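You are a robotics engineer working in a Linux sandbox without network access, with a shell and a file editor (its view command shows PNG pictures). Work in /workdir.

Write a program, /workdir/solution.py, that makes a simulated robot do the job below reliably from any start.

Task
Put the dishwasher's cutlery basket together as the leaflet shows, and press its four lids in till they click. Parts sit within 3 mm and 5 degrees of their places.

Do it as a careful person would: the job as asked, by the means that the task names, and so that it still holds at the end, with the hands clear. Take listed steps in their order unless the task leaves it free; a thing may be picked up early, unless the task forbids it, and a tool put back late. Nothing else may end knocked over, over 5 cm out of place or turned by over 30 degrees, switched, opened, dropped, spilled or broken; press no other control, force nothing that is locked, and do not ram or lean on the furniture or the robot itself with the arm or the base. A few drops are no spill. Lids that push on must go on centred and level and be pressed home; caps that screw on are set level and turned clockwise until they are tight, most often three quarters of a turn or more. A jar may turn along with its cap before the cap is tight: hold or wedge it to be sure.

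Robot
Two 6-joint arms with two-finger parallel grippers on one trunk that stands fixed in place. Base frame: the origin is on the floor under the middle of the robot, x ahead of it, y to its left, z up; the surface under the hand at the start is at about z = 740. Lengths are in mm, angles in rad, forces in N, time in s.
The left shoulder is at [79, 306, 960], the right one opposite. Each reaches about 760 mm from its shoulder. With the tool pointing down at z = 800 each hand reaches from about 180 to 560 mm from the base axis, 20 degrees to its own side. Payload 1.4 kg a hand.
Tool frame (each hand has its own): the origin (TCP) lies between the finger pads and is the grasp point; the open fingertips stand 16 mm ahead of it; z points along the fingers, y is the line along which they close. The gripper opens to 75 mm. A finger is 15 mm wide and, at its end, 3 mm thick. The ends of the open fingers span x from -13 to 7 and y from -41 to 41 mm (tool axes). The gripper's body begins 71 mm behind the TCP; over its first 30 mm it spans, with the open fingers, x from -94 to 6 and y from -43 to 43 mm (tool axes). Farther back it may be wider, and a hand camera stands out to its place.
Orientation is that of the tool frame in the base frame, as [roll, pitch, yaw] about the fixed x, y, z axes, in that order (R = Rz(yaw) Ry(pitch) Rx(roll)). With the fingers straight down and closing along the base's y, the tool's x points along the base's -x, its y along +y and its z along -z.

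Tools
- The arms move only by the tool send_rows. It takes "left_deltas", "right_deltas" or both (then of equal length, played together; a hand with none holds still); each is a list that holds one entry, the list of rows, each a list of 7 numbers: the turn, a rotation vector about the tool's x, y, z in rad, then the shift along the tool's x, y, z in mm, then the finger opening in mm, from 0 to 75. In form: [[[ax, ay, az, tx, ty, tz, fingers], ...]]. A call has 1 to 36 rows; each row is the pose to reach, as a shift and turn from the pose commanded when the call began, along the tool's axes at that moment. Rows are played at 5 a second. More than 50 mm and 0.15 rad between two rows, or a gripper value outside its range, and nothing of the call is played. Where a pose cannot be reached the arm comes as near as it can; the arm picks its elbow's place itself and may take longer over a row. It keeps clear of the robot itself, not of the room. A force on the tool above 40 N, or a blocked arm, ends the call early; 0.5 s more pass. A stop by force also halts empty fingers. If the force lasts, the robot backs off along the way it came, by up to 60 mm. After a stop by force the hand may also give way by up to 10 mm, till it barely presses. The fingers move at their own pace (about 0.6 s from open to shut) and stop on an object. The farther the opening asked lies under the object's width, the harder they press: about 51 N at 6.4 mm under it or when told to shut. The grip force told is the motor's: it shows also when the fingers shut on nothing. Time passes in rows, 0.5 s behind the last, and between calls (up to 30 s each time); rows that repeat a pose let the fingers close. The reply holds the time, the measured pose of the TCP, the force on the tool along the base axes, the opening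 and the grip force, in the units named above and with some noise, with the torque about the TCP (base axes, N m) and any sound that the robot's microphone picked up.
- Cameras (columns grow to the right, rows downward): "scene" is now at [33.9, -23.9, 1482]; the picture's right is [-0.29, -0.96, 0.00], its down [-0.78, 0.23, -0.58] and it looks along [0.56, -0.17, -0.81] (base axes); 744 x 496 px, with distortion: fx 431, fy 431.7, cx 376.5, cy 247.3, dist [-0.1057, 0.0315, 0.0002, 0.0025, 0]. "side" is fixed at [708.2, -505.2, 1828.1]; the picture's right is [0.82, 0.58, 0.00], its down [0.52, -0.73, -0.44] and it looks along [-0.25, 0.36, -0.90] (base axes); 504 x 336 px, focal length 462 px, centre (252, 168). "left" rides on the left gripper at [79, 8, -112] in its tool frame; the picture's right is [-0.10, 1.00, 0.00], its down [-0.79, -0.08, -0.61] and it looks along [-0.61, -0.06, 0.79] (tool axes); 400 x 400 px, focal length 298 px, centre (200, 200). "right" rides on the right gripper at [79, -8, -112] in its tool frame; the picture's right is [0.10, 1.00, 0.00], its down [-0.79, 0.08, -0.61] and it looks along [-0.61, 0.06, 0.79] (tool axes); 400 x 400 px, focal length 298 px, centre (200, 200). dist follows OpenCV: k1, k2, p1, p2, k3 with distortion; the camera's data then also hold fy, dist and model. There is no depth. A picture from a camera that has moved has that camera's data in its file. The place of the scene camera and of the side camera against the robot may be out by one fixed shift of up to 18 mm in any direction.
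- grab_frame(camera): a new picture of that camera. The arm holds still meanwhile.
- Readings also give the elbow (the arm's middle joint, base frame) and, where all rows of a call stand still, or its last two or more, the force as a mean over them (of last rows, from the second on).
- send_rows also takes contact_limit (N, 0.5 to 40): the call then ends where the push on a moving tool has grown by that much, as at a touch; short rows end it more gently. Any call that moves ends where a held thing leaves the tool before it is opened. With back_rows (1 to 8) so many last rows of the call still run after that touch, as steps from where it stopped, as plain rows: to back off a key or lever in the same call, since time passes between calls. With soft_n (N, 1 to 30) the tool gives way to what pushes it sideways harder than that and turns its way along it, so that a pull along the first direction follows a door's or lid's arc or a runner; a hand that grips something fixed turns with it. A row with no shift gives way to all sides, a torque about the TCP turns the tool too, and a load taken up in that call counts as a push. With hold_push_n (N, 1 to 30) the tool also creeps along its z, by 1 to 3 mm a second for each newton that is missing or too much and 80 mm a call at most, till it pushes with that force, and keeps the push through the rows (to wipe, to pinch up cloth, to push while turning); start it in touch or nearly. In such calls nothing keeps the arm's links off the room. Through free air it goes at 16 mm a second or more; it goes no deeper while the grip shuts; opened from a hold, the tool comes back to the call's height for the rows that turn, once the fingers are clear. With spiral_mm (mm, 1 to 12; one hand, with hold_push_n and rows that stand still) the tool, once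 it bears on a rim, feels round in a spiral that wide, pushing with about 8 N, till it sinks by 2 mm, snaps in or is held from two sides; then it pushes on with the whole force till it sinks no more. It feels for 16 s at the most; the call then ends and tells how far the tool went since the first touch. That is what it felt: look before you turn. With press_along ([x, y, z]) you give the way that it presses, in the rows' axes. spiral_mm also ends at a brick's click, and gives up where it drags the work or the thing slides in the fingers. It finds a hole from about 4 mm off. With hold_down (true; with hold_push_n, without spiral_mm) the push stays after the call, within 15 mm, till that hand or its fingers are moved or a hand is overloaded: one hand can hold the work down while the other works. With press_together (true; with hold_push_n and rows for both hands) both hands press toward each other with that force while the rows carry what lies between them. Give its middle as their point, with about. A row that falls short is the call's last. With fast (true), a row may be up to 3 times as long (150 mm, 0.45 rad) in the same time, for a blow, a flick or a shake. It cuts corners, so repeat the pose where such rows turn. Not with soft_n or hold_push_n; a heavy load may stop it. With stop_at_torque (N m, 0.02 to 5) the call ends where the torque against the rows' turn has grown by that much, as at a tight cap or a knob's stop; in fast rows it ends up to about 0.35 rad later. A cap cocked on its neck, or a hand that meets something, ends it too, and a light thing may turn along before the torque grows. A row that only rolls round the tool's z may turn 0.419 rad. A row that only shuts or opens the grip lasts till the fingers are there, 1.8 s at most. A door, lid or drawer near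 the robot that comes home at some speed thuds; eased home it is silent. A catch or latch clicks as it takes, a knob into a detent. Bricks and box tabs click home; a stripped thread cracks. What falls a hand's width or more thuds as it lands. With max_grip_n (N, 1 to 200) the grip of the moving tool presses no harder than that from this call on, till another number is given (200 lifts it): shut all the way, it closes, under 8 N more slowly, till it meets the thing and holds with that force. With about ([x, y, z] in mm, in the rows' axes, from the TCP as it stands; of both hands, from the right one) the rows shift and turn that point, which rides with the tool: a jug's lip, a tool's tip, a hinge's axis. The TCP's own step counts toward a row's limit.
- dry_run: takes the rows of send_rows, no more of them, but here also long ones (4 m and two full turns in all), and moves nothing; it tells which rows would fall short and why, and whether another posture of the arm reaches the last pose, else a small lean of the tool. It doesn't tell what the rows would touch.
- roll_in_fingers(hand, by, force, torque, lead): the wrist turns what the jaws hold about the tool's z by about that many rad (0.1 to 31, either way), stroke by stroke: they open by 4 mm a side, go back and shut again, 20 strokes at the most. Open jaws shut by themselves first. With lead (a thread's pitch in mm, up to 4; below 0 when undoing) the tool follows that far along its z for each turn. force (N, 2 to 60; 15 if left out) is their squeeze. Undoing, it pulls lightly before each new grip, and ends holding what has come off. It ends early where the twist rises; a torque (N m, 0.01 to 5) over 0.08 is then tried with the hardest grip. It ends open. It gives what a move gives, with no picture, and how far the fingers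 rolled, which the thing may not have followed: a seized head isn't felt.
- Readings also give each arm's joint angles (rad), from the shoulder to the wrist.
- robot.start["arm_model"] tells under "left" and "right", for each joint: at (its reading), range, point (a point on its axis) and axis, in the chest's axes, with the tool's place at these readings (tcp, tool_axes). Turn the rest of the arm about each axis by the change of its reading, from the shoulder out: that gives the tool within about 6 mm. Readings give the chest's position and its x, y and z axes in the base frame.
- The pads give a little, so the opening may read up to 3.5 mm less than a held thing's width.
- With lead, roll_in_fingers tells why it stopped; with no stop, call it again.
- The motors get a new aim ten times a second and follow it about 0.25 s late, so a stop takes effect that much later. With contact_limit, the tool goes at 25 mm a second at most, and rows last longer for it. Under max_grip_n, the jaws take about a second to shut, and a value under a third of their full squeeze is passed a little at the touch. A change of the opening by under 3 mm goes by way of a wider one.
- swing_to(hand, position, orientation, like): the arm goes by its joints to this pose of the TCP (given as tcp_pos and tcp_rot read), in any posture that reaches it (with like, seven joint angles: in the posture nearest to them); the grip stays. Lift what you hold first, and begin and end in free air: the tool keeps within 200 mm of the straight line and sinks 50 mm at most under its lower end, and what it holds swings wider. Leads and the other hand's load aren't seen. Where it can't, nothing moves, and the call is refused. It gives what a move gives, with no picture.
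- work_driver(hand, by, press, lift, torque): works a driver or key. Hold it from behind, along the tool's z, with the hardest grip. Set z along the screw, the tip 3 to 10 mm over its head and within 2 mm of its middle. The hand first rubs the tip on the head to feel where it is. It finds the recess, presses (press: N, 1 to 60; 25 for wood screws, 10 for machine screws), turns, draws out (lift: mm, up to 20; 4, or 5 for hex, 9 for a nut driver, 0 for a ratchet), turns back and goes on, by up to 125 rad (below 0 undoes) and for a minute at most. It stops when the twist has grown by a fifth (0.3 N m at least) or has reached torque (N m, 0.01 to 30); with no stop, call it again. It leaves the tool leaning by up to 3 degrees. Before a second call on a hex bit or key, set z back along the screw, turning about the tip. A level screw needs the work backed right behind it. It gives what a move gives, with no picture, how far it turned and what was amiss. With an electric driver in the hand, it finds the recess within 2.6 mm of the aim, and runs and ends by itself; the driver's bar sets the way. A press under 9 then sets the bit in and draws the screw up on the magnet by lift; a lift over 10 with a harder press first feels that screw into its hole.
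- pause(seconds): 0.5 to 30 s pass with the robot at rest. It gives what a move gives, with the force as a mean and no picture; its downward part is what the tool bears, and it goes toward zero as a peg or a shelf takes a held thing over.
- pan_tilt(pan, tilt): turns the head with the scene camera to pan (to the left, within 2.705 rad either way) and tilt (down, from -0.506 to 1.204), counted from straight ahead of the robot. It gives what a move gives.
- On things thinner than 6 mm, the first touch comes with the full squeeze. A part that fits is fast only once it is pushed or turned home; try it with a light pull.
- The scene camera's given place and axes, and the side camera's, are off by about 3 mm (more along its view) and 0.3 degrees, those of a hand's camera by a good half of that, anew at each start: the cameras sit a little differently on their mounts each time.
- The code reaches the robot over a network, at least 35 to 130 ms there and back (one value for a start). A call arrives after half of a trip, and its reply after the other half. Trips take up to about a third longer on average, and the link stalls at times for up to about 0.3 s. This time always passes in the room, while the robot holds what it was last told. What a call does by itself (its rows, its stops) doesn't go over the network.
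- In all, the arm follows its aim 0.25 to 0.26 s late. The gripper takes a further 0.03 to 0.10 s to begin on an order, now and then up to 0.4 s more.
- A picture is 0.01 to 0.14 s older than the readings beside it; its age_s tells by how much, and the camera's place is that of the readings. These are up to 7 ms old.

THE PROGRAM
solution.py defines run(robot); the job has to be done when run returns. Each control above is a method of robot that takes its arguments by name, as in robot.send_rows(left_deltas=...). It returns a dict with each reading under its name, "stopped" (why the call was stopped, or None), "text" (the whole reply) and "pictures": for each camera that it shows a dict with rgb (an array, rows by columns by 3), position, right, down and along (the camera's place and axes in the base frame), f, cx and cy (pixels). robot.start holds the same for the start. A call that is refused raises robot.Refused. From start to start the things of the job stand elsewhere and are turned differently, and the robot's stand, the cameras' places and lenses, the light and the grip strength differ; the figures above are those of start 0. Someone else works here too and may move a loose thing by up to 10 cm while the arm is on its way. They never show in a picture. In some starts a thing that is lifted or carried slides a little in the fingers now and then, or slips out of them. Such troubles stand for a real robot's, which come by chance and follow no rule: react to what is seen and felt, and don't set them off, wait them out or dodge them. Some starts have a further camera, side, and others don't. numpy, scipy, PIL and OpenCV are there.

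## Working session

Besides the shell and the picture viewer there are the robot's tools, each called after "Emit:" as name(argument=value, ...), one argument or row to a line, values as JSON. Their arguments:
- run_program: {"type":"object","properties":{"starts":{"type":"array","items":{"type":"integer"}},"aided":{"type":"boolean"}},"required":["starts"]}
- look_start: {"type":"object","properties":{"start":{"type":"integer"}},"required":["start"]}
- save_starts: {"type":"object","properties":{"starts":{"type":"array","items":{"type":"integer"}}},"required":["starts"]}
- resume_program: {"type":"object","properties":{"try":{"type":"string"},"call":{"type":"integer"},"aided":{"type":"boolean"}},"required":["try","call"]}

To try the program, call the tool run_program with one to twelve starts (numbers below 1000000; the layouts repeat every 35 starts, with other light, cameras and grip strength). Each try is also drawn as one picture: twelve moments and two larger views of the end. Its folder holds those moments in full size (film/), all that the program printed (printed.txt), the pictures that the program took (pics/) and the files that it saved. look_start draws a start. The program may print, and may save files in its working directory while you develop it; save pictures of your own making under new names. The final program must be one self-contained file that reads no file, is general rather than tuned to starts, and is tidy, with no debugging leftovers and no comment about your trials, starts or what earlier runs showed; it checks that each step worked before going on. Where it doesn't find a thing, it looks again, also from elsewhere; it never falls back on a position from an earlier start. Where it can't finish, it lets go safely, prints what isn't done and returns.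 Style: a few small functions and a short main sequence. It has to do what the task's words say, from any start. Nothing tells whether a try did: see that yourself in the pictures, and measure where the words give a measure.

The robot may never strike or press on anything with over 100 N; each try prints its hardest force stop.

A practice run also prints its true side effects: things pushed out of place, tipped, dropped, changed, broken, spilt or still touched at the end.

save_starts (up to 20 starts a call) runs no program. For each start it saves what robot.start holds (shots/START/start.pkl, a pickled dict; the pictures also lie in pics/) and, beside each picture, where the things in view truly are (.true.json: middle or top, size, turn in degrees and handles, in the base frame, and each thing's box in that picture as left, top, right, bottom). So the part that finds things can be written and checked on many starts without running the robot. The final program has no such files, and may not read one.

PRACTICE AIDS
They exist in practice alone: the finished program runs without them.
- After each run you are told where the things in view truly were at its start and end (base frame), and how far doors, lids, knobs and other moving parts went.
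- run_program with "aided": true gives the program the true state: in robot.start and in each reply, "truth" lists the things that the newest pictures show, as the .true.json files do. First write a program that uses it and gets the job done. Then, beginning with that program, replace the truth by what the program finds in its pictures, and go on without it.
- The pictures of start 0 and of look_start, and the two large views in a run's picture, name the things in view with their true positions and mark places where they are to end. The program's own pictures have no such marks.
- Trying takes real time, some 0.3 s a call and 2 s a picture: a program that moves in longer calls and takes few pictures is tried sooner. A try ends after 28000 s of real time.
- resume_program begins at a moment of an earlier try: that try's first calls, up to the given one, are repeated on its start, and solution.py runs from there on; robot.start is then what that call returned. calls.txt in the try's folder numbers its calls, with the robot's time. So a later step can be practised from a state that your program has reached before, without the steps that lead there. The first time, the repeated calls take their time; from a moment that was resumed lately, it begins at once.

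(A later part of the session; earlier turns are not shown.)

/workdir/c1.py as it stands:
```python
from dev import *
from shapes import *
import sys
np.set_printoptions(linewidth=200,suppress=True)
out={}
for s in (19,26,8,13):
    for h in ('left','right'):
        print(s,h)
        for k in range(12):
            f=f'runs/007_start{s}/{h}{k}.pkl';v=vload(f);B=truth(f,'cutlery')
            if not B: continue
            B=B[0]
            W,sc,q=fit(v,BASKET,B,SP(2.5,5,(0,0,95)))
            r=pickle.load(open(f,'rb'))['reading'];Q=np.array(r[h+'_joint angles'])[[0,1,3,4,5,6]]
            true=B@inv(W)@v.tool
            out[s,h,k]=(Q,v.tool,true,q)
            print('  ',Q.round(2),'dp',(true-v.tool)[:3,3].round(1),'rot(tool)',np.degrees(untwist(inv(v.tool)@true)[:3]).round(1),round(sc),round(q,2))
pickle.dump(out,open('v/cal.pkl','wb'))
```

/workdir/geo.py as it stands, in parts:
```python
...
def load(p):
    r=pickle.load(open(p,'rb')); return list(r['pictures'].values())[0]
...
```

View /workdir/start0/pics/000_scene.png

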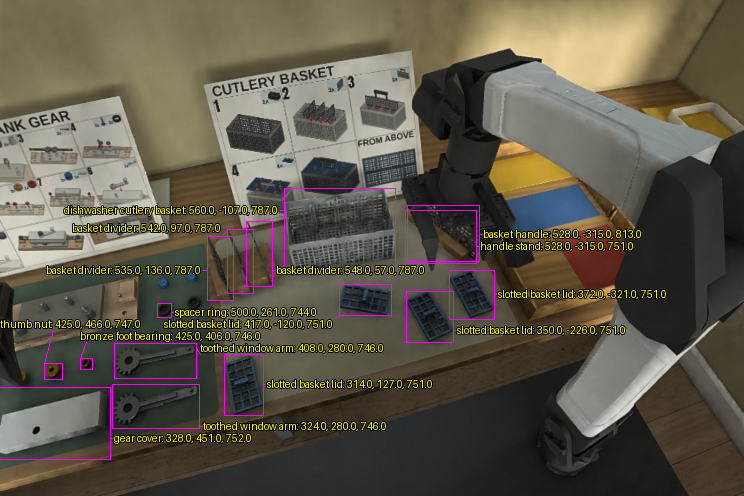

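```bash
cd /workdir; cat shots/0/pics/*scene*.true.json | head -c 2500; echo; ls shots/0/pics; cat geo.py; head -30 runs/008_start24/printed.txt
```

```text
{"time_s": 0.0, "things": [{"name": "dishwasher cutlery basket", "centre": [560.0, -107.0, 787.0], "size": [202.0, 110.0, 95.0], "yaw": -95.0, "tilt": 0, "foot_top_z": [740.0, 835.0], "box": [284, 188, 395, 273]}, {"name": "basket divider", "centre": [535.0, 136.0, 787.0], "size": [103.0, 3.0, 83.0], "yaw": 9.0, "tilt": 0, "foot_top_z": [746.0, 829.0], "box": [207, 236, 233, 300]}, {"name": "basket divider", "centre": [542.0, 97.0, 787.0], "size": [103.0, 3.0, 83.0], "yaw": 9.0, "tilt": 0, "foot_top_z": [746.0, 829.0], "box": [227, 229, 253, 293]}, {"name": "basket divider", "centre": [548.0, 57.0, 787.0], "size": [103.0, 3.0, 83.0], "yaw": 9.0, "tilt": 0, "foot_top_z": [746.0, 829.0], "box": [246, 221, 272, 286]}, {"name": "basket handle", "centre": [528.0, -315.0, 813.0], "size": [195.0, 10.0, 134.0], "yaw": 27.0, "tilt": 0, "foot_top_z": [746.0, 880.0], "box": [407, 205, 479, 261]}, {"name": "slotted basket lid", "centre": [314.0, 127.0, 751.0], "size": [91.0, 49.0, 22.0], "yaw": -176.0, "tilt": 0, "foot_top_z": [740.0, 762.0], "box": [224, 354, 263, 415]}, {"name": "slotted basket lid", "centre": [417.0, -120.0, 751.0], "size": [91.0, 49.0, 22.0], "yaw": -117.0, "tilt": 0, "foot_top_z": [740.0, 762.0], "box": [339, 284, 391, 315]}, {"name": "slotted basket lid", "centre": [350.0, -226.0, 751.0], "size": [91.0, 49.0, 22.0], "yaw": 9.0, "tilt": 0, "foot_top_z": [740.0, 762.0], "box": [406, 291, 453, 342]}, {"name": "slotted basket lid", "centre": [372.0, -321.0, 751.0], "size": [91.0, 49.0, 22.0], "yaw": 4.0, "tilt": 0, "foot_top_z": [740.0, 762.0], "box": [449, 270, 494, 319]}, {"name": "gear cover", "centre": [328.0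, 451.0, 752.0], "size": [168.0, 59.0, 24.0], "yaw": -90.0, "tilt": 0, "foot_top_z": [740.0, 764.0], "box": [-4, 387, 110, 459]}, {"name": "toothed window arm", "centre": [324.0, 280.0, 746.0], "size": [146.0, 53.0, 13.0], "yaw": -88.0, "tilt": 0, "foot_top_z": [740.0, 753.0], "box": [112, 384, 199, 428]}, {"name": "bronze foot bearing", "centre": [425.0, 406.0, 746.0], "size": [15.0, 15.0, 12.0], "yaw": -90.0, "tilt": 0, "foot_top_z": [740.0, 752.0], "box": [80, 358, 92, 369]}, {"name": "thumb nut", "centre": [425.0, 466.0, 747.0], "size": [24.0, 24.0, 14.0], "yaw": -90.0, "tilt": 0, "foot_top_z": [740.0, 754.0], "box": [44, 363, 62, 379]}, {"name": "toothed window arm", "centre": [408.0, 280.0, 746.0], "size": [146.0, 53.0, 13.0], "yaw": -93.0, "tilt": 0, "foot_top_z": [740.0, 753.0], "box": [114, 343, 196, 378]}, {"name": "handle stand", 
000_left.json
000_left.png
000_left.true.json
000_right.json
000_right.png
000_right.true.json
000_scene.json
000_scene.png
000_scene.true.json
000_side.json
000_side.png
000_side.true.json
import numpy as np, cv2, pickle, json
from kin import *
from scipy.optimize import least_squares
def load(p):
    r=pickle.load(open(p,'rb')); return list(r['pictures'].values())[0]
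def campose(p):
    return pose(Rot.from_matrix(np.c_[p['right'],p['down'],p['along']]).as_matrix(),p['position'])
def proj(p,T,X):
    Y=np.asarray(X,float)@T[:3,:3].T+T[:3,3]
    return Y[...,:2]/Y[...,2:]*p['f']+[p['cx']-.5,p['cy']-.5]
def pnp(p,T0,X,uv):
    def mk(x): return T0@pose(rv(x[:3]),x[3:])
    r=least_squares(lambda x:(proj(p,mk(x),X)-uv).ravel(),np.zeros(6))
    return mk(r.x),r.fun
def rect(p,T,o,u,v,ur,vr,k=6,grid=10,gain=1):
    a=np.arange(ur[0],ur[1],1/k);b=np.arange(vr[1],vr[0],-1/k)
    X=np.array(o,float)+a[None,:,None]*np.array(u)+b[:,None,None]*np.array(v)
    m=proj(p,T,X).astype(np.float32)
    im=cv2.remap(p['rgb'],m[...,0],m[...,1],cv2.INTER_CUBIC)
    im=np.ascontiguousarray((255*np.clip(im/255.,0,1)**gain).astype(np.uint8))
    for x in range(int(np.ceil(ur[0]/grid))*grid,int(ur[1]),grid):
        c=int(round((x-ur[0])*k)); im[::6,c]=(255,0,0); cv2.putText(im,str(x),(c+1,10),0,.35,(255,255,0))
    for y in range(int(np.ceil(vr[0]/grid))*grid,int(vr[1]),grid):
        c=min(int(round((vr[1]-y)*k)),im.shape[0]-1); im[c,::6]=(255,0,0); cv2.putText(im,str(y),(1,c-1),0,.35,(255,255,0))
    return im
def save(f,im): cv2.imwrite(f,im[...,::-1])
0 0 765 right hand would fall short: row 22, 23, 24, 25, 26, 27, 28, 29, 30, 31, 32 (row 22: the arm would meet the robot's body; short by 9.0 mm and 0.0 rad; no clear posture reaches the last pose from here)
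0 -15 765 right hand would fall short: row 23, 24, 25, 26, 27, 28, 29, 30, 31, 32 (row 23: the arm would meet the robot's body; short by 9.0 mm and 0.0 rad; no clear posture reaches the last pose from here)
0 15 765 right hand would fall short: row 6, 7, 8, 9, 10, 11, 12, 13, 14, 15, 16, 17, 18, 19, 20, 21, 22, 23, 24, 25, 26, 27, 28, 29, 30, 31, 32 (row 6: the arm would meet the robot's body; short by 5.0 mm and 0.0 rad; 
90 0 765 right hand would fall short: row 15, 16, 17, 18, 19, 20, 21, 22, 23, 24, 25, 26, 27, 28, 29, 30, 31, 32 (row 15: the arm would meet the robot's body; short by 10.0 mm and 0.0 rad; no clear posture reaches the l
135 0 765 right hand would fall short: row 9, 10, 11, 12, 13, 14, 15, 16, 17, 18, 19, 20, 21, 22, 23, 24, 25, 26, 27, 28, 29, 30, 31, 32 (row 9: the arm would meet the robot's body; short by 8.0 mm and 0.0 rad; no clear 
-45 0 765 right hand would fall short: row 17, 18, 19, 20, 21, 22, 23, 24, 25, 26, 27, 28, 29, 30, 31, 32 (row 17: the arm would meet the robot's body; short by 9.0 mm and 0.0 rad; no clear posture reaches the last pose 
90 15 765 right hand would fall short: row 15, 16, 17, 18, 19, 20, 21, 22, 23, 24, 25, 26, 27, 28, 29, 30, 31, 32 (row 15: the arm would meet the robot's body; short by 10.0 mm and 0.0 rad; no clear posture reaches the l
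90 0 850 right hand would fall short: row 17, 18, 19, 20, 21, 22, 23, 24, 25, 26, 27, 28, 29, 30, 31, 32 (row 17: the arm would meet the robot's body; short by 7.0 mm and 0.0 rad; no clear posture reaches the last pose 
90 0 880 every row is in reach
90 0 910 every row is in reach
90 0 940 every row is in reach
0 0 800 right hand would fall short: row 22, 23, 24, 25, 26, 27, 28, 29, 30, 31, 32 (row 22: the arm would meet the robot's body; short by 10.0 mm and 0.0 rad; no clear posture reaches the last pose from here)
0 0 830 right hand would fall short: row 22, 23, 24, 25, 26, 27, 28, 29, 30, 31, 32 (row 22: the arm would meet the robot's body; short by 10.0 mm and 0.0 rad; no clear posture reaches the last pose from here)
0 0 860 right hand would fall short: row 22, 23, 24, 25, 26, 27, 28, 29, 30, 31, 32 (row 22: the arm would meet the robot's body; short by 9.0 mm and 0.0 rad; no clear posture reaches the last pose from here)
right t 5.9 cmd [ 150. -100.  765.] off [22.4  2.  19.6] [-0.5 -0.1 -0.1] F [2.1, 0.0, 1.1] w 75.2 None ["right hand out of reach, approached as far as the arm can: row 9 (row 9: the arm would meet the robot's body; short by 27.0 mm and 0.0 rad)"]
ight_joint angles: [0.909, 0.26, 0.0, 2.405, 0.468, 1.567, 0.908]
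right_elbow: [113.8, -228.8, 1214.2]
right hand out of reach, approached as far as the arm can: row 9 (row 9: the arm would meet the robot's body; short by 27.0 mm and 0.0 rad)
right joints allow a turn about the tool's z of: [0.0, 0.0]
chest position: [0.2, 0.1, 960.0]
chest axes: [[1.0, 0.0, 0.0], [0.0, 1.0, 0.0], [0.0, 0.0, 1.0]]
['stopped', 'text', 'time', 'right hand out of reach, approached as far as the arm can', "right joints allow a turn about the tool's z of", 'chest position', 'chest axes', 'truth', 'pictures']
```

```bash
cd /workdir; python3 -c "
import pickle
r=pickle.load(open('runs/007_start19/left3.pkl','rb'))
print(r.keys()); print(r['truth'][:3]); print(r['reading']['text']); print(r['reading'].keys())
s=pickle.load(open('shots/0/start.pkl','rb')); print(s.keys()); print(s['arm_model'])
"
```

```text
dict_keys(['stopped', 'text', 'taken', 'truth', 'pictures', 'reading'])
[{'name': 'dishwasher cutlery basket', 'centre': [417.0, -144.0, 787.0], 'size': [202.0, 110.0, 95.0], 'yaw': -178.0, 'tilt': 0, 'foot_top_z': [740.0, 835.0]}, {'name': 'basket divider', 'centre': [461.0, 181.0, 787.0], 'size': [103.0, 3.0, 83.0], 'yaw': 28.0, 'tilt': 0, 'foot_top_z': [746.0, 829.0]}, {'name': 'basket divider', 'centre': [480.0, 146.0, 787.0], 'size': [103.0, 3.0, 83.0], 'yaw': 28.0, 'tilt': 0, 'foot_top_z': [746.0, 829.0]}]
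time: 13.0
left_tcp_pos: [404.5, -62.3, 912.1]
left_tcp_rot: [3.131, 0.371, 1.613]
left_ft_force: [-9.3, 8.2, -2.3]
left_wrist_torque: [-0.04, -0.08, 0.05]
left_grip_width: 74.7
left_gripper_force: 0.0
left_joint angles: [0.787, 0.813, 0.0, 0.948, 1.096, 1.332, -0.705]
left_elbow: [209.9, 149.4, 1141.1]
right_tcp_pos: [281.8, -400.3, 999.7]
right_tcp_rot: [3.14, 0.002, -3.141]
right_ft_force: [1.0, -0.6, 1.0]
right_wrist_torque: [0.0, 0.01, -0.05]
right_grip_width: 75.0
right_gripper_force: 0.2
right_joint angles: [-0.363, 0.047, 0.0, 1.7, 1.395, 1.567, -0.361]
right_elbow: [90.9, -309.9, 1224.8]
left joints allow a turn about the tool's z of: [1.222, -2.793]
chest position: [0.1, 0.1, 959.9]
chest axes: [[1.0, 0.0, 0.0], [0.0, 1.0, 0.0], [0.0, 0.0, 1.0]]
head pan, tilt: [-0.134, 1.103]
dict_keys(['stopped', 'text', 'time', 'left_tcp_pos', 'left_tcp_rot', 'left_ft_force', 'left_wrist_torque', 'left_grip_width', 'left_gripper_force', 'left_joint angles', 'left_elbow', 'right_tcp_pos', 'right_tcp_rot', 'right_ft_force', 'right_wrist_torque', 'right_grip_width', 'right_gripper_force', 'right_joint angles', 'right_elbow', "left joints allow a turn about the tool's z of", 'chest position', 'chest axes', 'head pan, tilt', 'truth', 'pictures'])
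dict_keys(['stopped', 'text', 'time', 'left_tcp_pos', 'left_tcp_rot', 'left_ft_force', 'left_wrist_torque', 'left_grip_width', 'left_gripper_force', 'left_joint angles', 'left_elbow', 'right_tcp_pos', 'right_tcp_rot', 'right_ft_force', 'right_wrist_torque', 'right_grip_width', 'right_gripper_force', 'right_joint angles', 'right_elbow', 'chest position', 'chest axes', 'head pan, tilt', 'pictures', 'arm_model'])
{'left': {'at': [-0.33004, 0.10769, 0.0, 1.70449, 1.33553, 1.58214, -0.32882], 'range': [[-2.58309, 3.01942], [-1.53589, 2.05949], [0.0, 0.0], [0.03491, 3.05433], [-1.53589, 1.53589], [0.03491, 3.10669], [-2.05949, 2.05949]], 'point': [[60.0, 300.0, -40.9], [78.9, 306.5, 0.0], [78.9, 306.5, 0.0], [105.8, 315.7, 262.5], [344.4, 397.4, 262.1], [381.3, 410.1, 187.9], [343.6, 397.6, 152.8]], 'axis': [[0.0, 0.0, -1.0], [-0.3241, 0.946, 0.0], [0.0, 0.0, 0.0], [-0.3241, 0.946, 0.0], [-0.3241, 0.946, 0.0], [0.946, 0.3241, -0.0062], [0.0095, -0.0088, 0.9999]], 'slides': [False, False, False, False, False, False, False], 'tcp': [298.4, 398.7, 22.3], 'tool_axes': [[-1.0, -0.0013, 0.0095], [-0.0012, 1.0, 0.0088], [-0.0095, 0.0088, -0.9999]]}, 'right': {'at': [0.21572, 0.1405, 0.0, 1.65684, 1.34355, 1.56224, 0.21625], 'range': [[-2.58309, 3.01942], [-1.53589, 2.05949], [0.0, 0.0], [0.03491, 3.05433], [-1.53589, 1.53589], [0.03491, 3.10669], [-2.05949, 2.05949]], 'point': [[60.0, -300.0, -40.9], [79.5, -295.7, 0.0], [79.5, -295.7, 0.0], [115.7, -287.8, 261.4], [362.0, -233.8, 264.8], [400.7, -225.3, 190.9], [362.0, -233.5, 155.5]], 'axis': [[0.0, 0.0, 1.0], [-0.2141, 0.9768, 0.0], [0.0, 0.0, 0.0], [-0.2141, 0.9768, 0.0], [-0.2141, 0.9768, 0.0], [-0.9768, -0.2141, -0.0007], [-0.0012, 0.0084, -1.0]], 'slides': [False, False, False, False, False, False, False], 'tcp': [317.9, -232.4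, 24.6], 'tool_axes': [[-1.0, 0.0004, 0.0012], [0.0004, 1.0, 0.0084], [-0.0012, 0.0084, -1.0]]}}
```

```bash
cd /workdir; cat > lay.py <<'E'
import json,glob,numpy as np,cv2
def things(s):
    seen={}
    for f in glob.glob(f'/workdir/shots/{s}/pics/*.true.json'):
        for t in json.load(open(f))['things']: seen[(t['name'],tuple(t['centre']))]=t
    return list(seen.values())
if __name__=='__main__':
  tiles=[]
  for s in range(35):
    k=.33;W,H=int(1000*k),int(800*k)
    im=np.full((H,W,3),255,np.uint8)
    P=lambda x,y:(int((500-y)*k),int((850-x)*k))
    for t in things(s):
        c=t['centre'];sz=t['size'];a=np.radians(t['yaw']);R=np.array([[np.cos(a),-np.sin(a)],[np.sin(a),np.cos(a)]])
        pts=np.array([P(*(np.array(c[:2])+R@[i*sz[0]/2,j*sz[1]/2])) for i,j in((1,1),(1,-1),(-1,-1),(-1,1))])
        n=t['name']
        col=(255,0,0) if 'basket lid' in n else (0,0,0) if 'cutlery basket' in n and 'dishw' in n else (0,0,255) if 'divider' in n or 'handle' in n else (0,160,0)
        cv2.polylines(im,[pts],True,col,1,cv2.LINE_AA)
    for y in(300,-300): cv2.circle(im,P(60,y),3,(0,0,0),-1); cv2.circle(im,P(60,y),int(480*k),(200,200,200),1)
    cv2.putText(im,str(s),(3,15),0,.5,(0,0,0)); cv2.rectangle(im,(0,0),(W-1,H-1),(128,128,128))
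    tiles.append(im)
  tiles.append(tiles[0]*0+255)
  cv2.imwrite('v/lay.png',np.vstack([np.hstack(tiles[i:i+6]) for i in range(0,36,6)]))
E
python3 lay.py; python3 -c "
from lay import *
import collections
c=collections.Counter()
ex={}
for s in range(35):
    for t in things(s): c[t['name']]+=1; ex[t['name']]=(t['size'],t['foot_top_z'])
for k,v in c.most_common(): print(v,k,ex[k])
"
```

```text
140 slotted basket lid ([91.0, 49.0, 22.0], [740.0, 762.0])
105 basket divider ([103.0, 3.0, 83.0], [746.0, 829.0])
66 toothed window arm ([146.0, 53.0, 13.0], [740.0, 753.0])
42 spacer ring ([25.0, 25.0, 8.0], [740.0, 748.0])
35 dishwasher cutlery basket ([202.0, 110.0, 95.0], [740.0, 835.0])
35 basket handle ([195.0, 10.0, 134.0], [746.0, 880.0])
30 handle stand ([160.0, 44.0, 22.0], [740.0, 762.0])
27 gear cover ([168.0, 59.0, 24.0], [740.0, 764.0])
27 bronze foot bearing ([15.0, 15.0, 12.0], [740.0, 752.0])
27 thumb nut ([24.0, 24.0, 14.0], [740.0, 754.0])
9 track shoe ([18.0, 18.0, 13.0], [740.0, 753.0])
8 divider stand ([80.0, 124.0, 22.0], [740.0, 762.0])
6 bamboo linen tray ([300.0, 426.0, 45.0], [740.0, 785.0])
2 gear top plate ([168.0, 64.0, 17.0], [740.0, 757.0])
1 leaflet ([420.0, 193.0, 265.0], [740.0, 1005.0])
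```

View /workdir/v/lay.png

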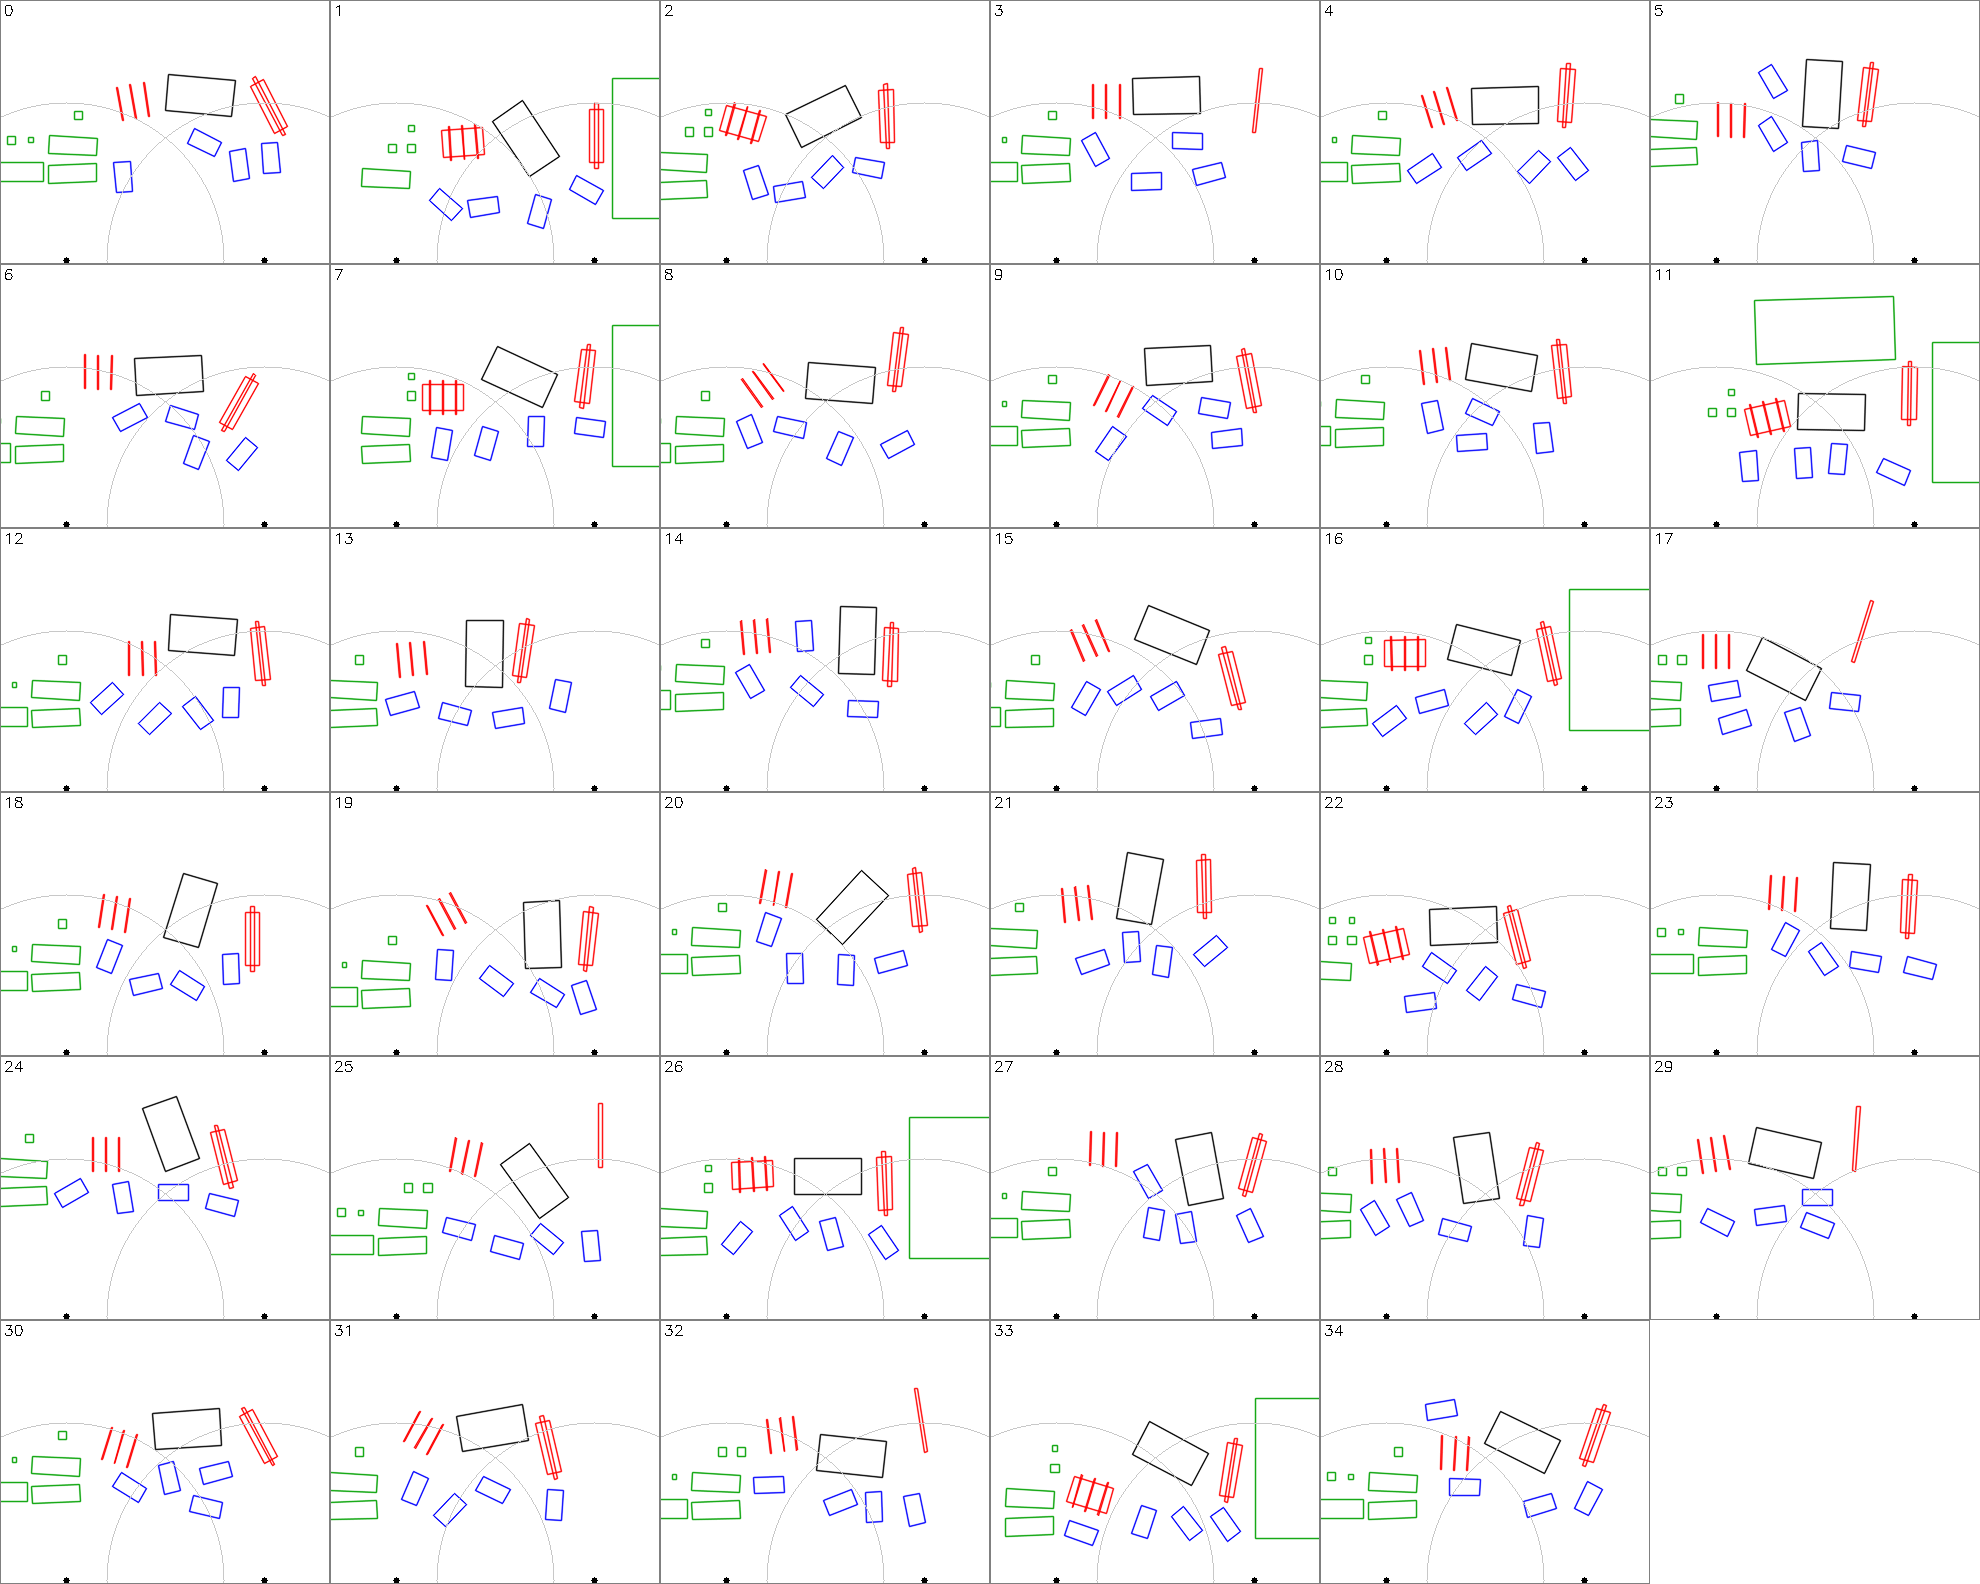

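```bash
cd /workdir; mkdir -p old; mv c1.py c2.py g[0-9].py trk.py old/; mkdir -p src; cat > src/a_geometry.py <<'E'
import itertools

import cv2
import numpy as np
from scipy.ndimage import gaussian_filter1d
from scipy.spatial.transform import Rotation

TABLE = 740.0
DEG = np.pi / 180


# ---------------------------------------------------------------- poses (4 x 4 matrices, singly or stacked)

def shift(x=0.0, y=0.0, z=0.0):
    T = np.tile(np.eye(4), np.broadcast(x, y, z).shape + (1, 1))
    T[..., 0, 3], T[..., 1, 3], T[..., 2, 3] = x, y, z
    return T


def turn(axis, angle):
    i, j = ('xyz'.index(axis) + 1) % 3, ('xyz'.index(axis) + 2) % 3
    T = np.tile(np.eye(4), np.shape(angle) + (1, 1))
    T[..., i, i], T[..., i, j], T[..., j, i], T[..., j, j] = np.cos(angle), -np.sin(angle), np.sin(angle), np.cos(angle)
    return T


def twist(x):
    T = shift(*np.moveaxis(np.asarray(x)[..., 3:], -1, 0))
    T[..., :3, :3] = Rotation.from_rotvec(np.asarray(x)[..., :3]).as_matrix()
    return T


def untwist(T):
    return np.concatenate([Rotation.from_matrix(T[..., :3, :3]).as_rotvec(), T[..., :3, 3]], -1)


def inv(T):
    return np.linalg.inv(T)


def apply(T, points):
    return np.asarray(points, float) @ np.swapaxes(T[..., :3, :3], -1, -2) + (T[..., None, :3, 3] if T.ndim > 2 else T[:3, 3])


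def downward(heading, lean):
    """Tool axes with the fingers down, the hand facing along heading and the tips leaning forward."""
    return turn('z', heading) @ turn('y', np.pi - np.asarray(lean))


# ---------------------------------------------------------------- arm kinematics

UPPER, FORE, CRANK, WRIST = 264.0, 252.2, 0.24, 74.0
FLANGE = shift(44, 0, 166.3)
LOW, HIGH = np.array([-2.5, -1.53, 0.3, -1.536, -1.536, -2.059]), np.array([2.5, 2.06, 3.05, 1.536, 1.536, 2.059])


def forward(q):
    """Tool pose, seen from the shoulder, at joint angles q."""
    q = np.moveaxis(q, -1, 0)
    return (turn('z', q[0]) @ shift(x=20) @ turn('y', q[1]) @ shift(z=UPPER) @ turn('y', q[2] - CRANK) @ shift(z=FORE)
            @ turn('y', q[3] + CRANK) @ shift(z=WRIST) @ turn('x', q[4]) @ turn('z', q[5]) @ FLANGE)


def backward(T):
    """Joint angles for a tool pose seen from the shoulder, and the room (rad) left to the nearest limit."""
    wrist = T @ inv(FLANGE)
    pan = np.arctan2(wrist[..., 1, 3], wrist[..., 0, 3])
    M = turn('z', -pan) @ wrist
    pitch = np.arctan2(M[..., 0, 2], M[..., 2, 2]) % (2 * np.pi)
    out, up = M[..., 0, 3] - 20 - WRIST * np.sin(pitch), M[..., 2, 3] - WRIST * np.cos(pitch)
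    cosine = (out ** 2 + up ** 2 - UPPER ** 2 - FORE ** 2) / (2 * UPPER * FORE)
    bend = np.arccos(np.clip(cosine, -1, 1))
    lift = np.arctan2(out, up) - np.arctan2(FORE * np.sin(bend), UPPER + FORE * np.cos(bend))
    q = np.stack([pan, lift, bend + CRANK, pitch - lift - bend - CRANK, -np.arcsin(np.clip(M[..., 1, 2], -1, 1)),
                  np.arctan2(M[..., 1, 0], M[..., 1, 1])], -1)
    return q, np.minimum(np.minimum(q - LOW, HIGH - q).min(-1), 2 * (0.97 - cosine))
E
cat > t1.py <<'E'
exec(open('src/a_geometry.py').read())
import pickle,glob
np.set_printoptions(precision=3,suppress=True,linewidth=170)
def rd(r,h):
    T=shift(*r[h+'_tcp_pos']);T[:3,:3]=Rotation.from_euler('xyz',r[h+'_tcp_rot']).as_matrix();return T
E=[];C=[];M={'left':[],'right':[]};S=[]
rs=[pickle.load(open(f'shots/{s}/start.pkl','rb')) for s in range(35)]
for r in rs:
    C.append(r['chest position']+list(np.ravel(r['chest axes'])))
    S.append(r['arm_model']['left']['point'][0]+r['arm_model']['right']['point'][0]+r['left_tcp_pos']+r['right_tcp_pos'])
    for h in M:
        p=r['pictures'][h];T=shift(*p['position']);T[:3,:3]=np.c_[p['right'],p['down'],p['along']]
        M[h].append(np.r_[untwist(inv(rd(r,h))@T),p['f'],p['cx'],p['cy']])
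print(np.ptp(C,0),np.min(S,0),np.max(S,0),sep='\n')
for h in M: print(np.mean(M[h],0),np.std(M[h],0))
print({k:v for k,v in rs[0]['pictures']['left'].items() if k!='rgb'})
for r in rs+[pickle.load(open(f,'rb'))['reading'] for f in glob.glob('runs/007*/*.pkl')]:
    for h,s in(('left',-1),('right',1)):
        q,m=backward(shift(-60,300*s,-960)@rd(r,h))
        j=np.array(r[h+'_joint angles'])
        E.append(q-[s*j[0],j[1],j[3],j[4],s*(j[5]-np.pi/2),s*j[6]])
        assert np.abs(forward(q)-shift(-60,300*s,-960)@rd(r,h)).max()<1e-6
print(np.mean(E,0)*1e3,np.std(E,0)*1e3,np.abs(E).max(0)*1e3)
E
python3 t1.py; cat old/c2.py | head -60
```

```text
[0.4 0.5 0.4 0.  0.  0.  0.  0.  0.  0.  0.  0. ]
[  60.   300.   -40.9   60.  -300.   -40.9  225.4   27.9  982.   248.7 -335.7  984.3]
[  60.   300.   -40.9   60.  -300.   -40.9  319.8  500.  1028.   339.3  -55.7 1031.7]
[  -0.497   -0.547    1.602   79.036    7.729 -112.096  297.5    200.     200.   ] [0.001 0.001 0.001 0.396 0.436 0.129 0.    0.    0.   ]
[  -0.534   -0.484    1.416   78.968   -7.784 -112.496  297.5    200.     200.   ] [0.001 0.001 0.001 0.271 0.314 0.188 0.    0.    0.   ]
{'position': array([ 220.8,  405. , 1095.1]), 'right': array([0.097, 0.995, 0.008]), 'down': array([ 0.793, -0.082,  0.603]), 'along': array([ 0.601, -0.052, -0.798]), 'f': 297.5, 'cx': 200.0, 'cy': 200.0, 'age_s': 0.046}
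[ 0.02   0.108 -0.421  0.137 -0.1   -0.22 ] [0.708 1.056 1.516 1.179 0.9   0.98 ] [ 1.938  5.581 11.46   6.432  2.359  3.49 ]
from dev import *
from kin import Arm
from scipy.optimize import least_squares
np.set_printoptions(linewidth=200,suppress=True)
D=pickle.load(open('v/cal.pkl','rb'))
for s in (19,26,8,13):
    st=pickle.load(open(f'shots/{s}/start.pkl','rb'))
    for h in ('left','right'):
        A=Arm(st,h);d=[v for k,v in D.items() if k[:2]==(s,h)]
        Qs=[A.ik(T,Q,0)[0] for Q,T,_,_ in d]
        print(s,h,'fk err',np.round(max(np.linalg.norm((A.fk(Q)-T)[:3,3]) for Q,T,_,_ in d),1))
        for name,sig in (('off',[.05]*6+[.003]*3+[1.5]*3+[.002,.002,.008,.5,.5,.5]+[1e-6]*6),('off+tool',[.05]*6+[.03]*3+[10]*3+[.002,.002,.008,.5,.5,.5]+[1e-6]*6),('gain',[.05]*6+[.003]*3+[1.5]*3+[.002,.002,.008,.5,.5,.5]+[.02]*6)):
            sig=np.array(sig)
            def res(x):
                y=x*sig;C=pose(None,[480,0,790])
                return np.r_[np.concatenate([untwist(inv(tr)@C@twist(y[12:18])@inv(C)@A.fk(q+y[:6]+y[18:]*(q-A.at))@twist(y[6:12]))*([573]*3+[3]*3) for q,(Q,T,tr,_) in zip(Qs,d)]),x]
            r=least_squares(res,np.zeros(24));e=r.fun[:-24].reshape(-1,6)/([10]*3+[3]*3);y=r.x*sig
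            print('   ',name,'rms',e.std(0).round(2),'off deg',np.degrees(y[:6]).round(1),'tool',np.degrees(y[6:9]).round(1),y[9:12].round(1),(y[18:]*100).round(1) if name=='gain' else '')
```

```bash
cd /workdir; cat > solution.py <<'E'
exec(open('/workdir/src/a_geometry.py').read())
import pickle
def rd(r,h):
    T=shift(*r[h+'_tcp_pos']);T[:3,:3]=Rotation.from_euler('xyz',r[h+'_tcp_rot']).as_matrix();return T
def run(robot):
    h='left';B=shift(60,300,960);cmd=[rd(robot.start,h)];log=[]
    def play(qs,tag,**k):
        Ts=B@forward(np.array(qs))
        rows=np.c_[untwist(inv(cmd[0])@Ts),np.full(len(qs),0.)]
        r=robot.send_rows(**{h+'_deltas':[rows.tolist()]},**k);cmd[0]=Ts[-1]
        m=backward(inv(B)@rd(r,h))[0]
        log.append((tag,qs[-1],m,r['time'],r[h+'_ft_force'],r[h+'_joint angles']))
        if r['stopped']: print(r['stopped'])
        return m
    q0=backward(inv(B)@cmd[0])[0]
    G=shift(430,50,930)@downward(-10*DEG,15*DEG)
    q=backward(inv(B)@G)[0]
    play(np.linspace(q0,q,16)[1:],'go')
    rng=np.random.default_rng(1)
    for i in range(6): play([q],'still')
    for i in range(3): play([q]*10,'still10')
    last=q
    for i in range(60):
        g=q+rng.choice([-1,1],6)*rng.uniform(.02,.04,6)*(1 if i<30 else .5)
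        play(np.linspace(last,g,3 if i%2 else 8)[1:],'move');last=g
        play([g],'still')
    for s in(1,-1):
      for i in range(25):
        last=last+s*.002
        play([last],'creep')
    pickle.dump(log,open('log.pkl','wb'))
E
```

```text
(no output)
```

Emit:
run_program(
  starts=[24,3],
  aided=true,
)

```text
start 24: the program ran to its end; ended at 188 s after 180 calls; force stops 0; side effects: none; picture: runs/009_start24/film.png
truly, at the start (base frame, mm): dishwasher cutlery basket middle [615.0, -19.0, 787.0], turned 20.0 degrees; basket divider middle [553.0, 218.0, 787.0], turned 0.0 degrees; basket divider middle [553.0, 178.0, 787.0], turned 0.0 degrees; basket divider middle [553.0, 138.0, 787.0], turned 0.0 degrees; basket handle middle [545.0, -178.0, 813.0], turned 14.0 degrees; slotted basket lid middle [435.0, 283.0, 751.0], turned -60.0 degrees; slotted basket lid middle [421.0, 127.0, 751.0], turned -171.0 degrees; slotted basket lid middle [437.0, -26.0, 751.0], turned -90.0 degrees; slotted basket lid middle [399.0, -173.0, 751.0], turned -105.0 degrees; toothed window arm middle [424.0, 430.0, 746.0], turned -88.0 degrees; gear cover middle [428.0, 601.0, 752.0], turned -90.0 degrees; handle stand middle [545.0, -178.0, 751.0], turned 14.0 degrees; toothed window arm middle [508.0, 430.0, 746.0], turned -93.0 degrees; bronze foot bearing middle [525.0, 556.0, 746.0], turned -90.0 degrees; thumb nut middle [525.0, 616.0, 747.0], turned -90.0 degrees; spacer ring middle [600.0, 411.0, 744.0], turned -90.0 degrees
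truly, at the end (base frame, mm): dishwasher cutlery basket middle [615.0, -19.0, 787.0], turned 20.0 degrees; basket divider middle [553.0, 218.0, 787.0], turned 0.0 degrees; basket divider middle [553.0, 178.0, 787.0], turned 0.0 degrees; basket divider middle [553.0, 138.0, 787.0], turned 0.0 degrees; basket handle middle [545.0, -178.0, 813.0], turned 14.0 degrees; slotted basket lid middle [435.0, 283.0, 751.0], turned -60.0 degrees; slotted basket lid middle [421.0, 127.0, 751.0], turned -171.0 degrees; slotted basket lid middle [437.0, -26.0, 751.0], turned -90.0 degrees; slotted basket lid middle [399.0, -173.0, 751.0], turned -105.0 degrees; divider stand middle [553.0, 178.0, 751.0], turned 0.0 degrees; handle stand middle [545.0, -178.0, 751.0], turned 14.0 degrees; spacer ring middle [600.0, 353.0, 744.0], turned -90.0 degrees; track shoe middle [660.0, 353.0, 746.0], turned -90.0 degrees; toothed window arm middle [424.0, 430.0, 746.0], turned -88.0 degrees; spacer ring middle [600.0, 411.0, 744.0], turned -90.0 degrees; toothed window arm middle [508.0, 430.0, 746.0], turned -93.0 degrees

start 3: the program ran to its end; ended at 203 s after 180 calls; force stops 0; side effects: none; picture: runs/009_start3/film.png
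truly, at the start (base frame, mm): dishwasher cutlery basket middle [560.0, -35.0, 787.0], turned -89.0 degrees; basket divider middle [541.0, 187.0, 787.0], turned 0.0 degrees; basket divider middle [541.0, 147.0, 787.0], turned 0.0 degrees; basket divider middle [542.0, 107.0, 787.0], turned 0.0 degrees; basket handle middle [545.0, -310.0, 813.0], turned -6.0 degrees; slotted basket lid middle [397.0, 180.0, 751.0], turned 28.0 degrees; slotted basket lid middle [300.0, 26.0, 751.0], turned -88.0 degrees; slotted basket lid middle [423.0, -98.0, 751.0], turned -92.0 degrees; slotted basket lid middle [323.0, -163.0, 751.0], turned -75.0 degrees; gear cover middle [328.0, 501.0, 752.0], turned -90.0 degrees; toothed window arm middle [324.0, 330.0, 746.0], turned -88.0 degrees; bronze foot bearing middle [425.0, 456.0, 746.0], turned -90.0 degrees; toothed window arm middle [408.0, 330.0, 746.0], turned -93.0 degrees; thumb nut middle [425.0, 516.0, 747.0], turned -90.0 degrees; spacer ring middle [500.0, 311.0, 744.0], turned -90.0 degrees; gear top plate middle [328.0, 701.0, 748.0], turned -92.0 degrees
truly, at the end (base frame, mm): dishwasher cutlery basket middle [560.0, -35.0, 787.0], turned -89.0 degrees; basket divider middle [541.0, 187.0, 787.0], turned 0.0 degrees; basket divider middle [541.0, 147.0, 787.0], turned 0.0 degrees; basket divider middle [542.0, 107.0, 787.0], turned 0.0 degrees; basket handle middle [545.0, -310.0, 813.0], turned -6.0 degrees; slotted basket lid middle [397.0, 180.0, 751.0], turned 28.0 degrees; slotted basket lid middle [300.0, 26.0, 751.0], turned -88.0 degrees; slotted basket lid middle [423.0, -98.0, 751.0], turned -92.0 degrees; slotted basket lid middle [323.0, -163.0, 751.0], turned -75.0 degrees; divider stand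 middle [541.0, 147.0, 751.0], turned 0.0 degrees; spacer ring middle [500.0, 253.0, 744.0], turned -90.0 degrees; spacer ring middle [500.0, 311.0, 744.0], turned -90.0 degrees; track shoe middle [560.0, 311.0, 746.0], turned -90.0 degrees; toothed window arm middle [408.0, 330.0, 746.0], turned -93.0 degrees; leaflet middle [754.0, -28.0, 873.0], turned -96.0 degrees; toothed window arm middle [324.0, 330.0, 746.0], turned -88.0 degrees
```

```bash
cd /workdir; cat > t2.py <<'E'
import pickle,numpy as np
np.set_printoptions(precision=1,suppress=True,linewidth=200)
for s in(24,3):
    L=pickle.load(open(f'runs/009_start{s}/log.pkl','rb'))
    tag=np.array([l[0] for l in L]);C=np.array([l[1] for l in L])*1e3;M=np.array([l[2] for l in L])*1e3
    print((C-M)[:10])
    i=np.flatnonzero(tag=='move');sg=np.sign(C[i]-M[i-1]);far=np.abs(C[i]-M[i-1])>22
    for name,o in(('move',C[i]-M[i]),('then',C[i+1]-M[i+1])):
        print(name,[[(round(o[far[:,j]&(sg[:,j]==d),j].mean(),1),round(o[far[:,j]&(sg[:,j]==d),j].std(),1)) for d in(1,-1)] for j in range(6)].__repr__().replace('np.float64',''))
    i=np.flatnonzero(tag=='creep')
    print((M[i]-M[i[0]-1]).T)
E
python3 t2.py
```

```text
[[ -4.4  12.7 -12.5  -1.6  -6.6  -7. ]
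 [ -3.7  12.8 -12.3  -0.9  -8.7  -8.4]
 [ -3.7  12.8 -12.3  -0.9  -8.7  -8.4]
 [ -3.8  12.4 -11.7  -1.1  -8.7  -8.5]
 [ -3.8  12.4 -11.7  -1.1  -8.7  -8.5]
 [ -3.8  12.4 -11.7  -1.1  -8.7  -8.5]
 [ -3.9  12.1 -11.1  -1.4  -8.8  -8.6]
 [ -3.7  11.8 -10.2  -2.1  -8.5  -7.5]
 [ -3.9  11.4  -9.6  -2.3  -8.5  -7.6]
 [ -3.8  10.7  -8.6  -2.7  -8.5  -7.5]]
move [[((4.4), (1.2)), ((-2.9), (1.4))], [((11.6), (3.4)), ((-16.4), (3.9))], [((0.6), (5.0)), ((-6.1), (5.5))], [((6.9), (6.0)), ((-4.4), (5.0))], [((6.5), (1.2)), ((-6.2), (2.1))], [((4.8), (1.5)), ((-4.1), (2.7))]]
then [[((4.2), (1.3)), ((-2.7), (1.4))], [((11.6), (3.5)), ((-16.5), (3.9))], [((0.6), (3.9)), ((-5.6), (5.7))], [((7.0), (5.7)), ((-4.4), (5.3))], [((6.4), (1.5)), ((-6.4), (2.1))], [((4.7), (2.0)), ((-4.1), (2.6))]]
[[ 0.6  1.3  4.6  7.3 10.7 11.1 11.4 16.4 16.8 17.3 21.8 22.5 23.1 28.6 29.4 30.9 34.2 36.2 38.8 41.4 41.9 42.8 44.  48.6 48.5 48.7 48.8 46.6 45.2 44.7 44.5 43.8 43.1 38.3 37.6 34.9 34.8 32.1 29.7
  26.1 25.1 24.1 21.4 20.7 18.7 15.6 11.7 11.5  8.7  7.6]
 [ 1.3  4.8  3.7  2.1  4.5  7.  10.8 12.4 15.7 16.9 24.4 22.1 25.7 27.6 27.6 32.8 33.4 38.8 39.2 38.9 39.1 39.2 38.8 46.4 44.2 49.5 49.6 49.8 50.  49.7 50.7 49.6 48.2 47.  49.3 47.4 48.5 40.9 42.4
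  39.7 40.1 37.9 38.2 27.9 25.  26.4 24.6 23.2 22.3 23.6]
 [ 1.1  4.1 13.  14.5 14.4 12.5 12.  15.5 21.8 23.1 19.8 24.8 23.3 28.4 34.8 33.1 32.3 33.4 38.3 49.3 55.4 56.3 57.3 52.6 59.  51.8 48.9 47.3 46.1 43.8 42.6 42.5 36.9 37.7 34.5 32.9 29.4 29.1 19.8
  22.6 18.6 19.7 15.4 21.6 18.1 15.  14.   6.6  8.6  3. ]
 [ 1.5  5.1  5.6  4.6  5.  10.6 13.3 15.2 15.  18.6 27.  22.4 26.1 26.7 25.6 31.7 32.9 38.3 35.2 31.7 34.7 35.5 34.7 46.4 43.  49.4 47.8 49.  43.8 45.5 42.9 38.4 38.2 35.4 33.4 28.4 30.8 21.3 29.
  20.5 22.4 17.3 19.6 10.6  8.8 10.8  9.1  8.4  3.   6.6]
 [ 0.9 -1.7  4.   1.5 10.4  8.9  9.9 13.8 14.7 13.5 19.5 18.8 19.9 27.7 27.9 28.  30.9 33.7 33.  41.5 42.1 40.8 40.9 44.8 45.2 44.9 45.2 45.4 42.5 44.5 43.3 44.2 41.  35.8 35.2 32.4 32.4 30.1 30.1
  27.3 26.1 23.1 19.9 19.6 15.9 15.4 10.8 12.6  7.5  6.9]
 [ 0.2  1.7  4.2  4.9  5.1  4.9  6.6  9.   8.6 10.5 12.  12.9 21.8 23.  23.4 24.3 26.4 25.8 29.3 37.5 37.5 38.4 39.6 41.6 41.5 41.5 41.8 43.5 40.4 42.  41.8 41.4 40.  34.4 31.9 29.6 29.4 27.8 27.4
  26.3 23.5 16.  15.4 15.7 15.3 12.3 10.8  4.6  5.1  4.1]]
[[  0.8  14.3 -13.   -3.9  -6.2  -3.9]
 [  2.1  14.1 -11.9  -4.9  -5.9  -2.6]
 [  2.1  14.1 -11.9  -4.9  -5.9  -2.6]
 [  1.6  14.3 -12.1  -4.8  -6.   -3.1]
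 [  1.4  13.9 -11.5  -5.   -6.   -3.2]
 [  1.4  13.9 -11.5  -5.   -6.   -3.2]
 [  1.4  13.9 -11.5  -5.   -6.   -3.2]
 [  1.7  14.3 -12.2  -3.8  -5.6  -3.1]
 [  1.5  13.9 -11.6  -4.   -5.6  -3.2]
 [  1.6  13.2 -10.6  -4.4  -5.6  -3.2]]
move [[((4.1), (1.3)), ((-1.9), (1.4))], [((14.4), (2.2)), ((-13.0), (2.9))], [((1.2), (4.0)), ((-7.5), (5.2))], [((6.9), (3.3)), ((-5.3), (4.1))], [((5.2), (2.9)), ((-7.9), (2.5))], [((5.3), (2.5)), ((-5.4), (2.3))]]
then [[((4.2), (1.2)), ((-1.6), (1.3))], [((14.2), (2.6)), ((-12.9), (3.1))], [((0.7), (4.4)), ((-7.6), (5.1))], [((6.2), (3.7)), ((-5.0), (4.1))], [((5.4), (2.7)), ((-8.0), (2.4))], [((5.3), (2.5)), ((-5.0), (2.6))]]
[[  3.4   5.7   7.   10.5  11.7  12.9  15.8  16.3  18.6  20.2  21.7  24.6  25.2  28.5  29.   29.3  36.8  38.3  40.2  41.3  42.7  42.7  49.7  49.9  51.3  51.2  49.   47.8  46.9  47.2  46.1  45.1
   42.4  42.4  39.1  38.4  35.2  34.6  31.2  31.4  25.1  24.9  21.8  20.5  20.   16.   13.3  10.5   9.7   6.8]
 [  6.4   8.4   9.6  16.4  16.   19.6  19.5  20.4  26.1  26.1  26.1  30.7  29.5  35.5  35.   35.4  38.7  38.5  40.8  42.8  42.8  47.4  48.5  47.5  52.8  58.2  57.9  57.7  57.9  56.8  56.4  58.4
   56.8  56.1  55.8  57.5  54.9  53.3  50.2  50.2  45.5  45.6  46.7  43.2  43.2  39.5  37.4  35.5  34.6  34.2]
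 [ -3.3  -4.1   6.9   1.4   5.4   3.7   4.6   8.2   9.   10.1  10.2  14.   16.8  13.5  21.9  22.9  22.5  28.9  32.2  40.6  42.   40.3  40.   42.9  44.2  39.8  39.4  39.9  35.5  36.7  31.4  24.
   26.4  26.4  21.9  14.6  17.3  11.9  13.5  12.5  13.2  12.5  -3.2   0.2  -1.1   1.2  -0.1  -5.5 -12.3 -14.2]
 [  4.    6.7   5.1  13.4  14.6  18.   19.1  16.4  24.6  23.3  25.   30.4  28.   37.2  35.5  35.8  39.2  36.4  38.9  40.4  41.   46.1  47.9  45.6  52.1  55.5  55.3  46.1  49.9  46.1  47.2  44.3
   43.7  40.6  40.5  42.4  32.3  36.1  28.6  31.6  25.2  25.6  30.1  20.7  22.   16.6  18.   16.9  19.7  16. ]
 [  1.3   2.3   3.2   4.2   5.6   6.    6.6   7.5  11.2  11.5  12.4  15.7  16.9  19.9  20.5  19.1  32.1  31.8  32.7  32.6  33.2  32.2  41.3  41.8  44.   43.6  40.8  41.5  42.4  41.   41.4  41.3
   41.2  39.7  38.6  39.4  35.   35.2  33.2  34.   25.6  23.3  24.2  21.   20.9  16.6  13.6  10.8   9.4   5.6]
 [  0.6  -2.4  -1.2  -1.7  -0.9  -0.2  -1.5  -1.2   4.7   6.3   6.7   8.5  16.   16.5  16.6  16.7  19.9  22.2  26.6  29.1  28.3  28.   31.9  37.1  38.   37.7  35.5  35.7  34.8  36.2  36.4  28.8
   28.1  28.2  27.2  28.7  27.1  23.7  20.9  21.   11.4  11.2  10.8   5.4   4.9   4.4   4.9  -0.1  -1.4  -0.8]]
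```

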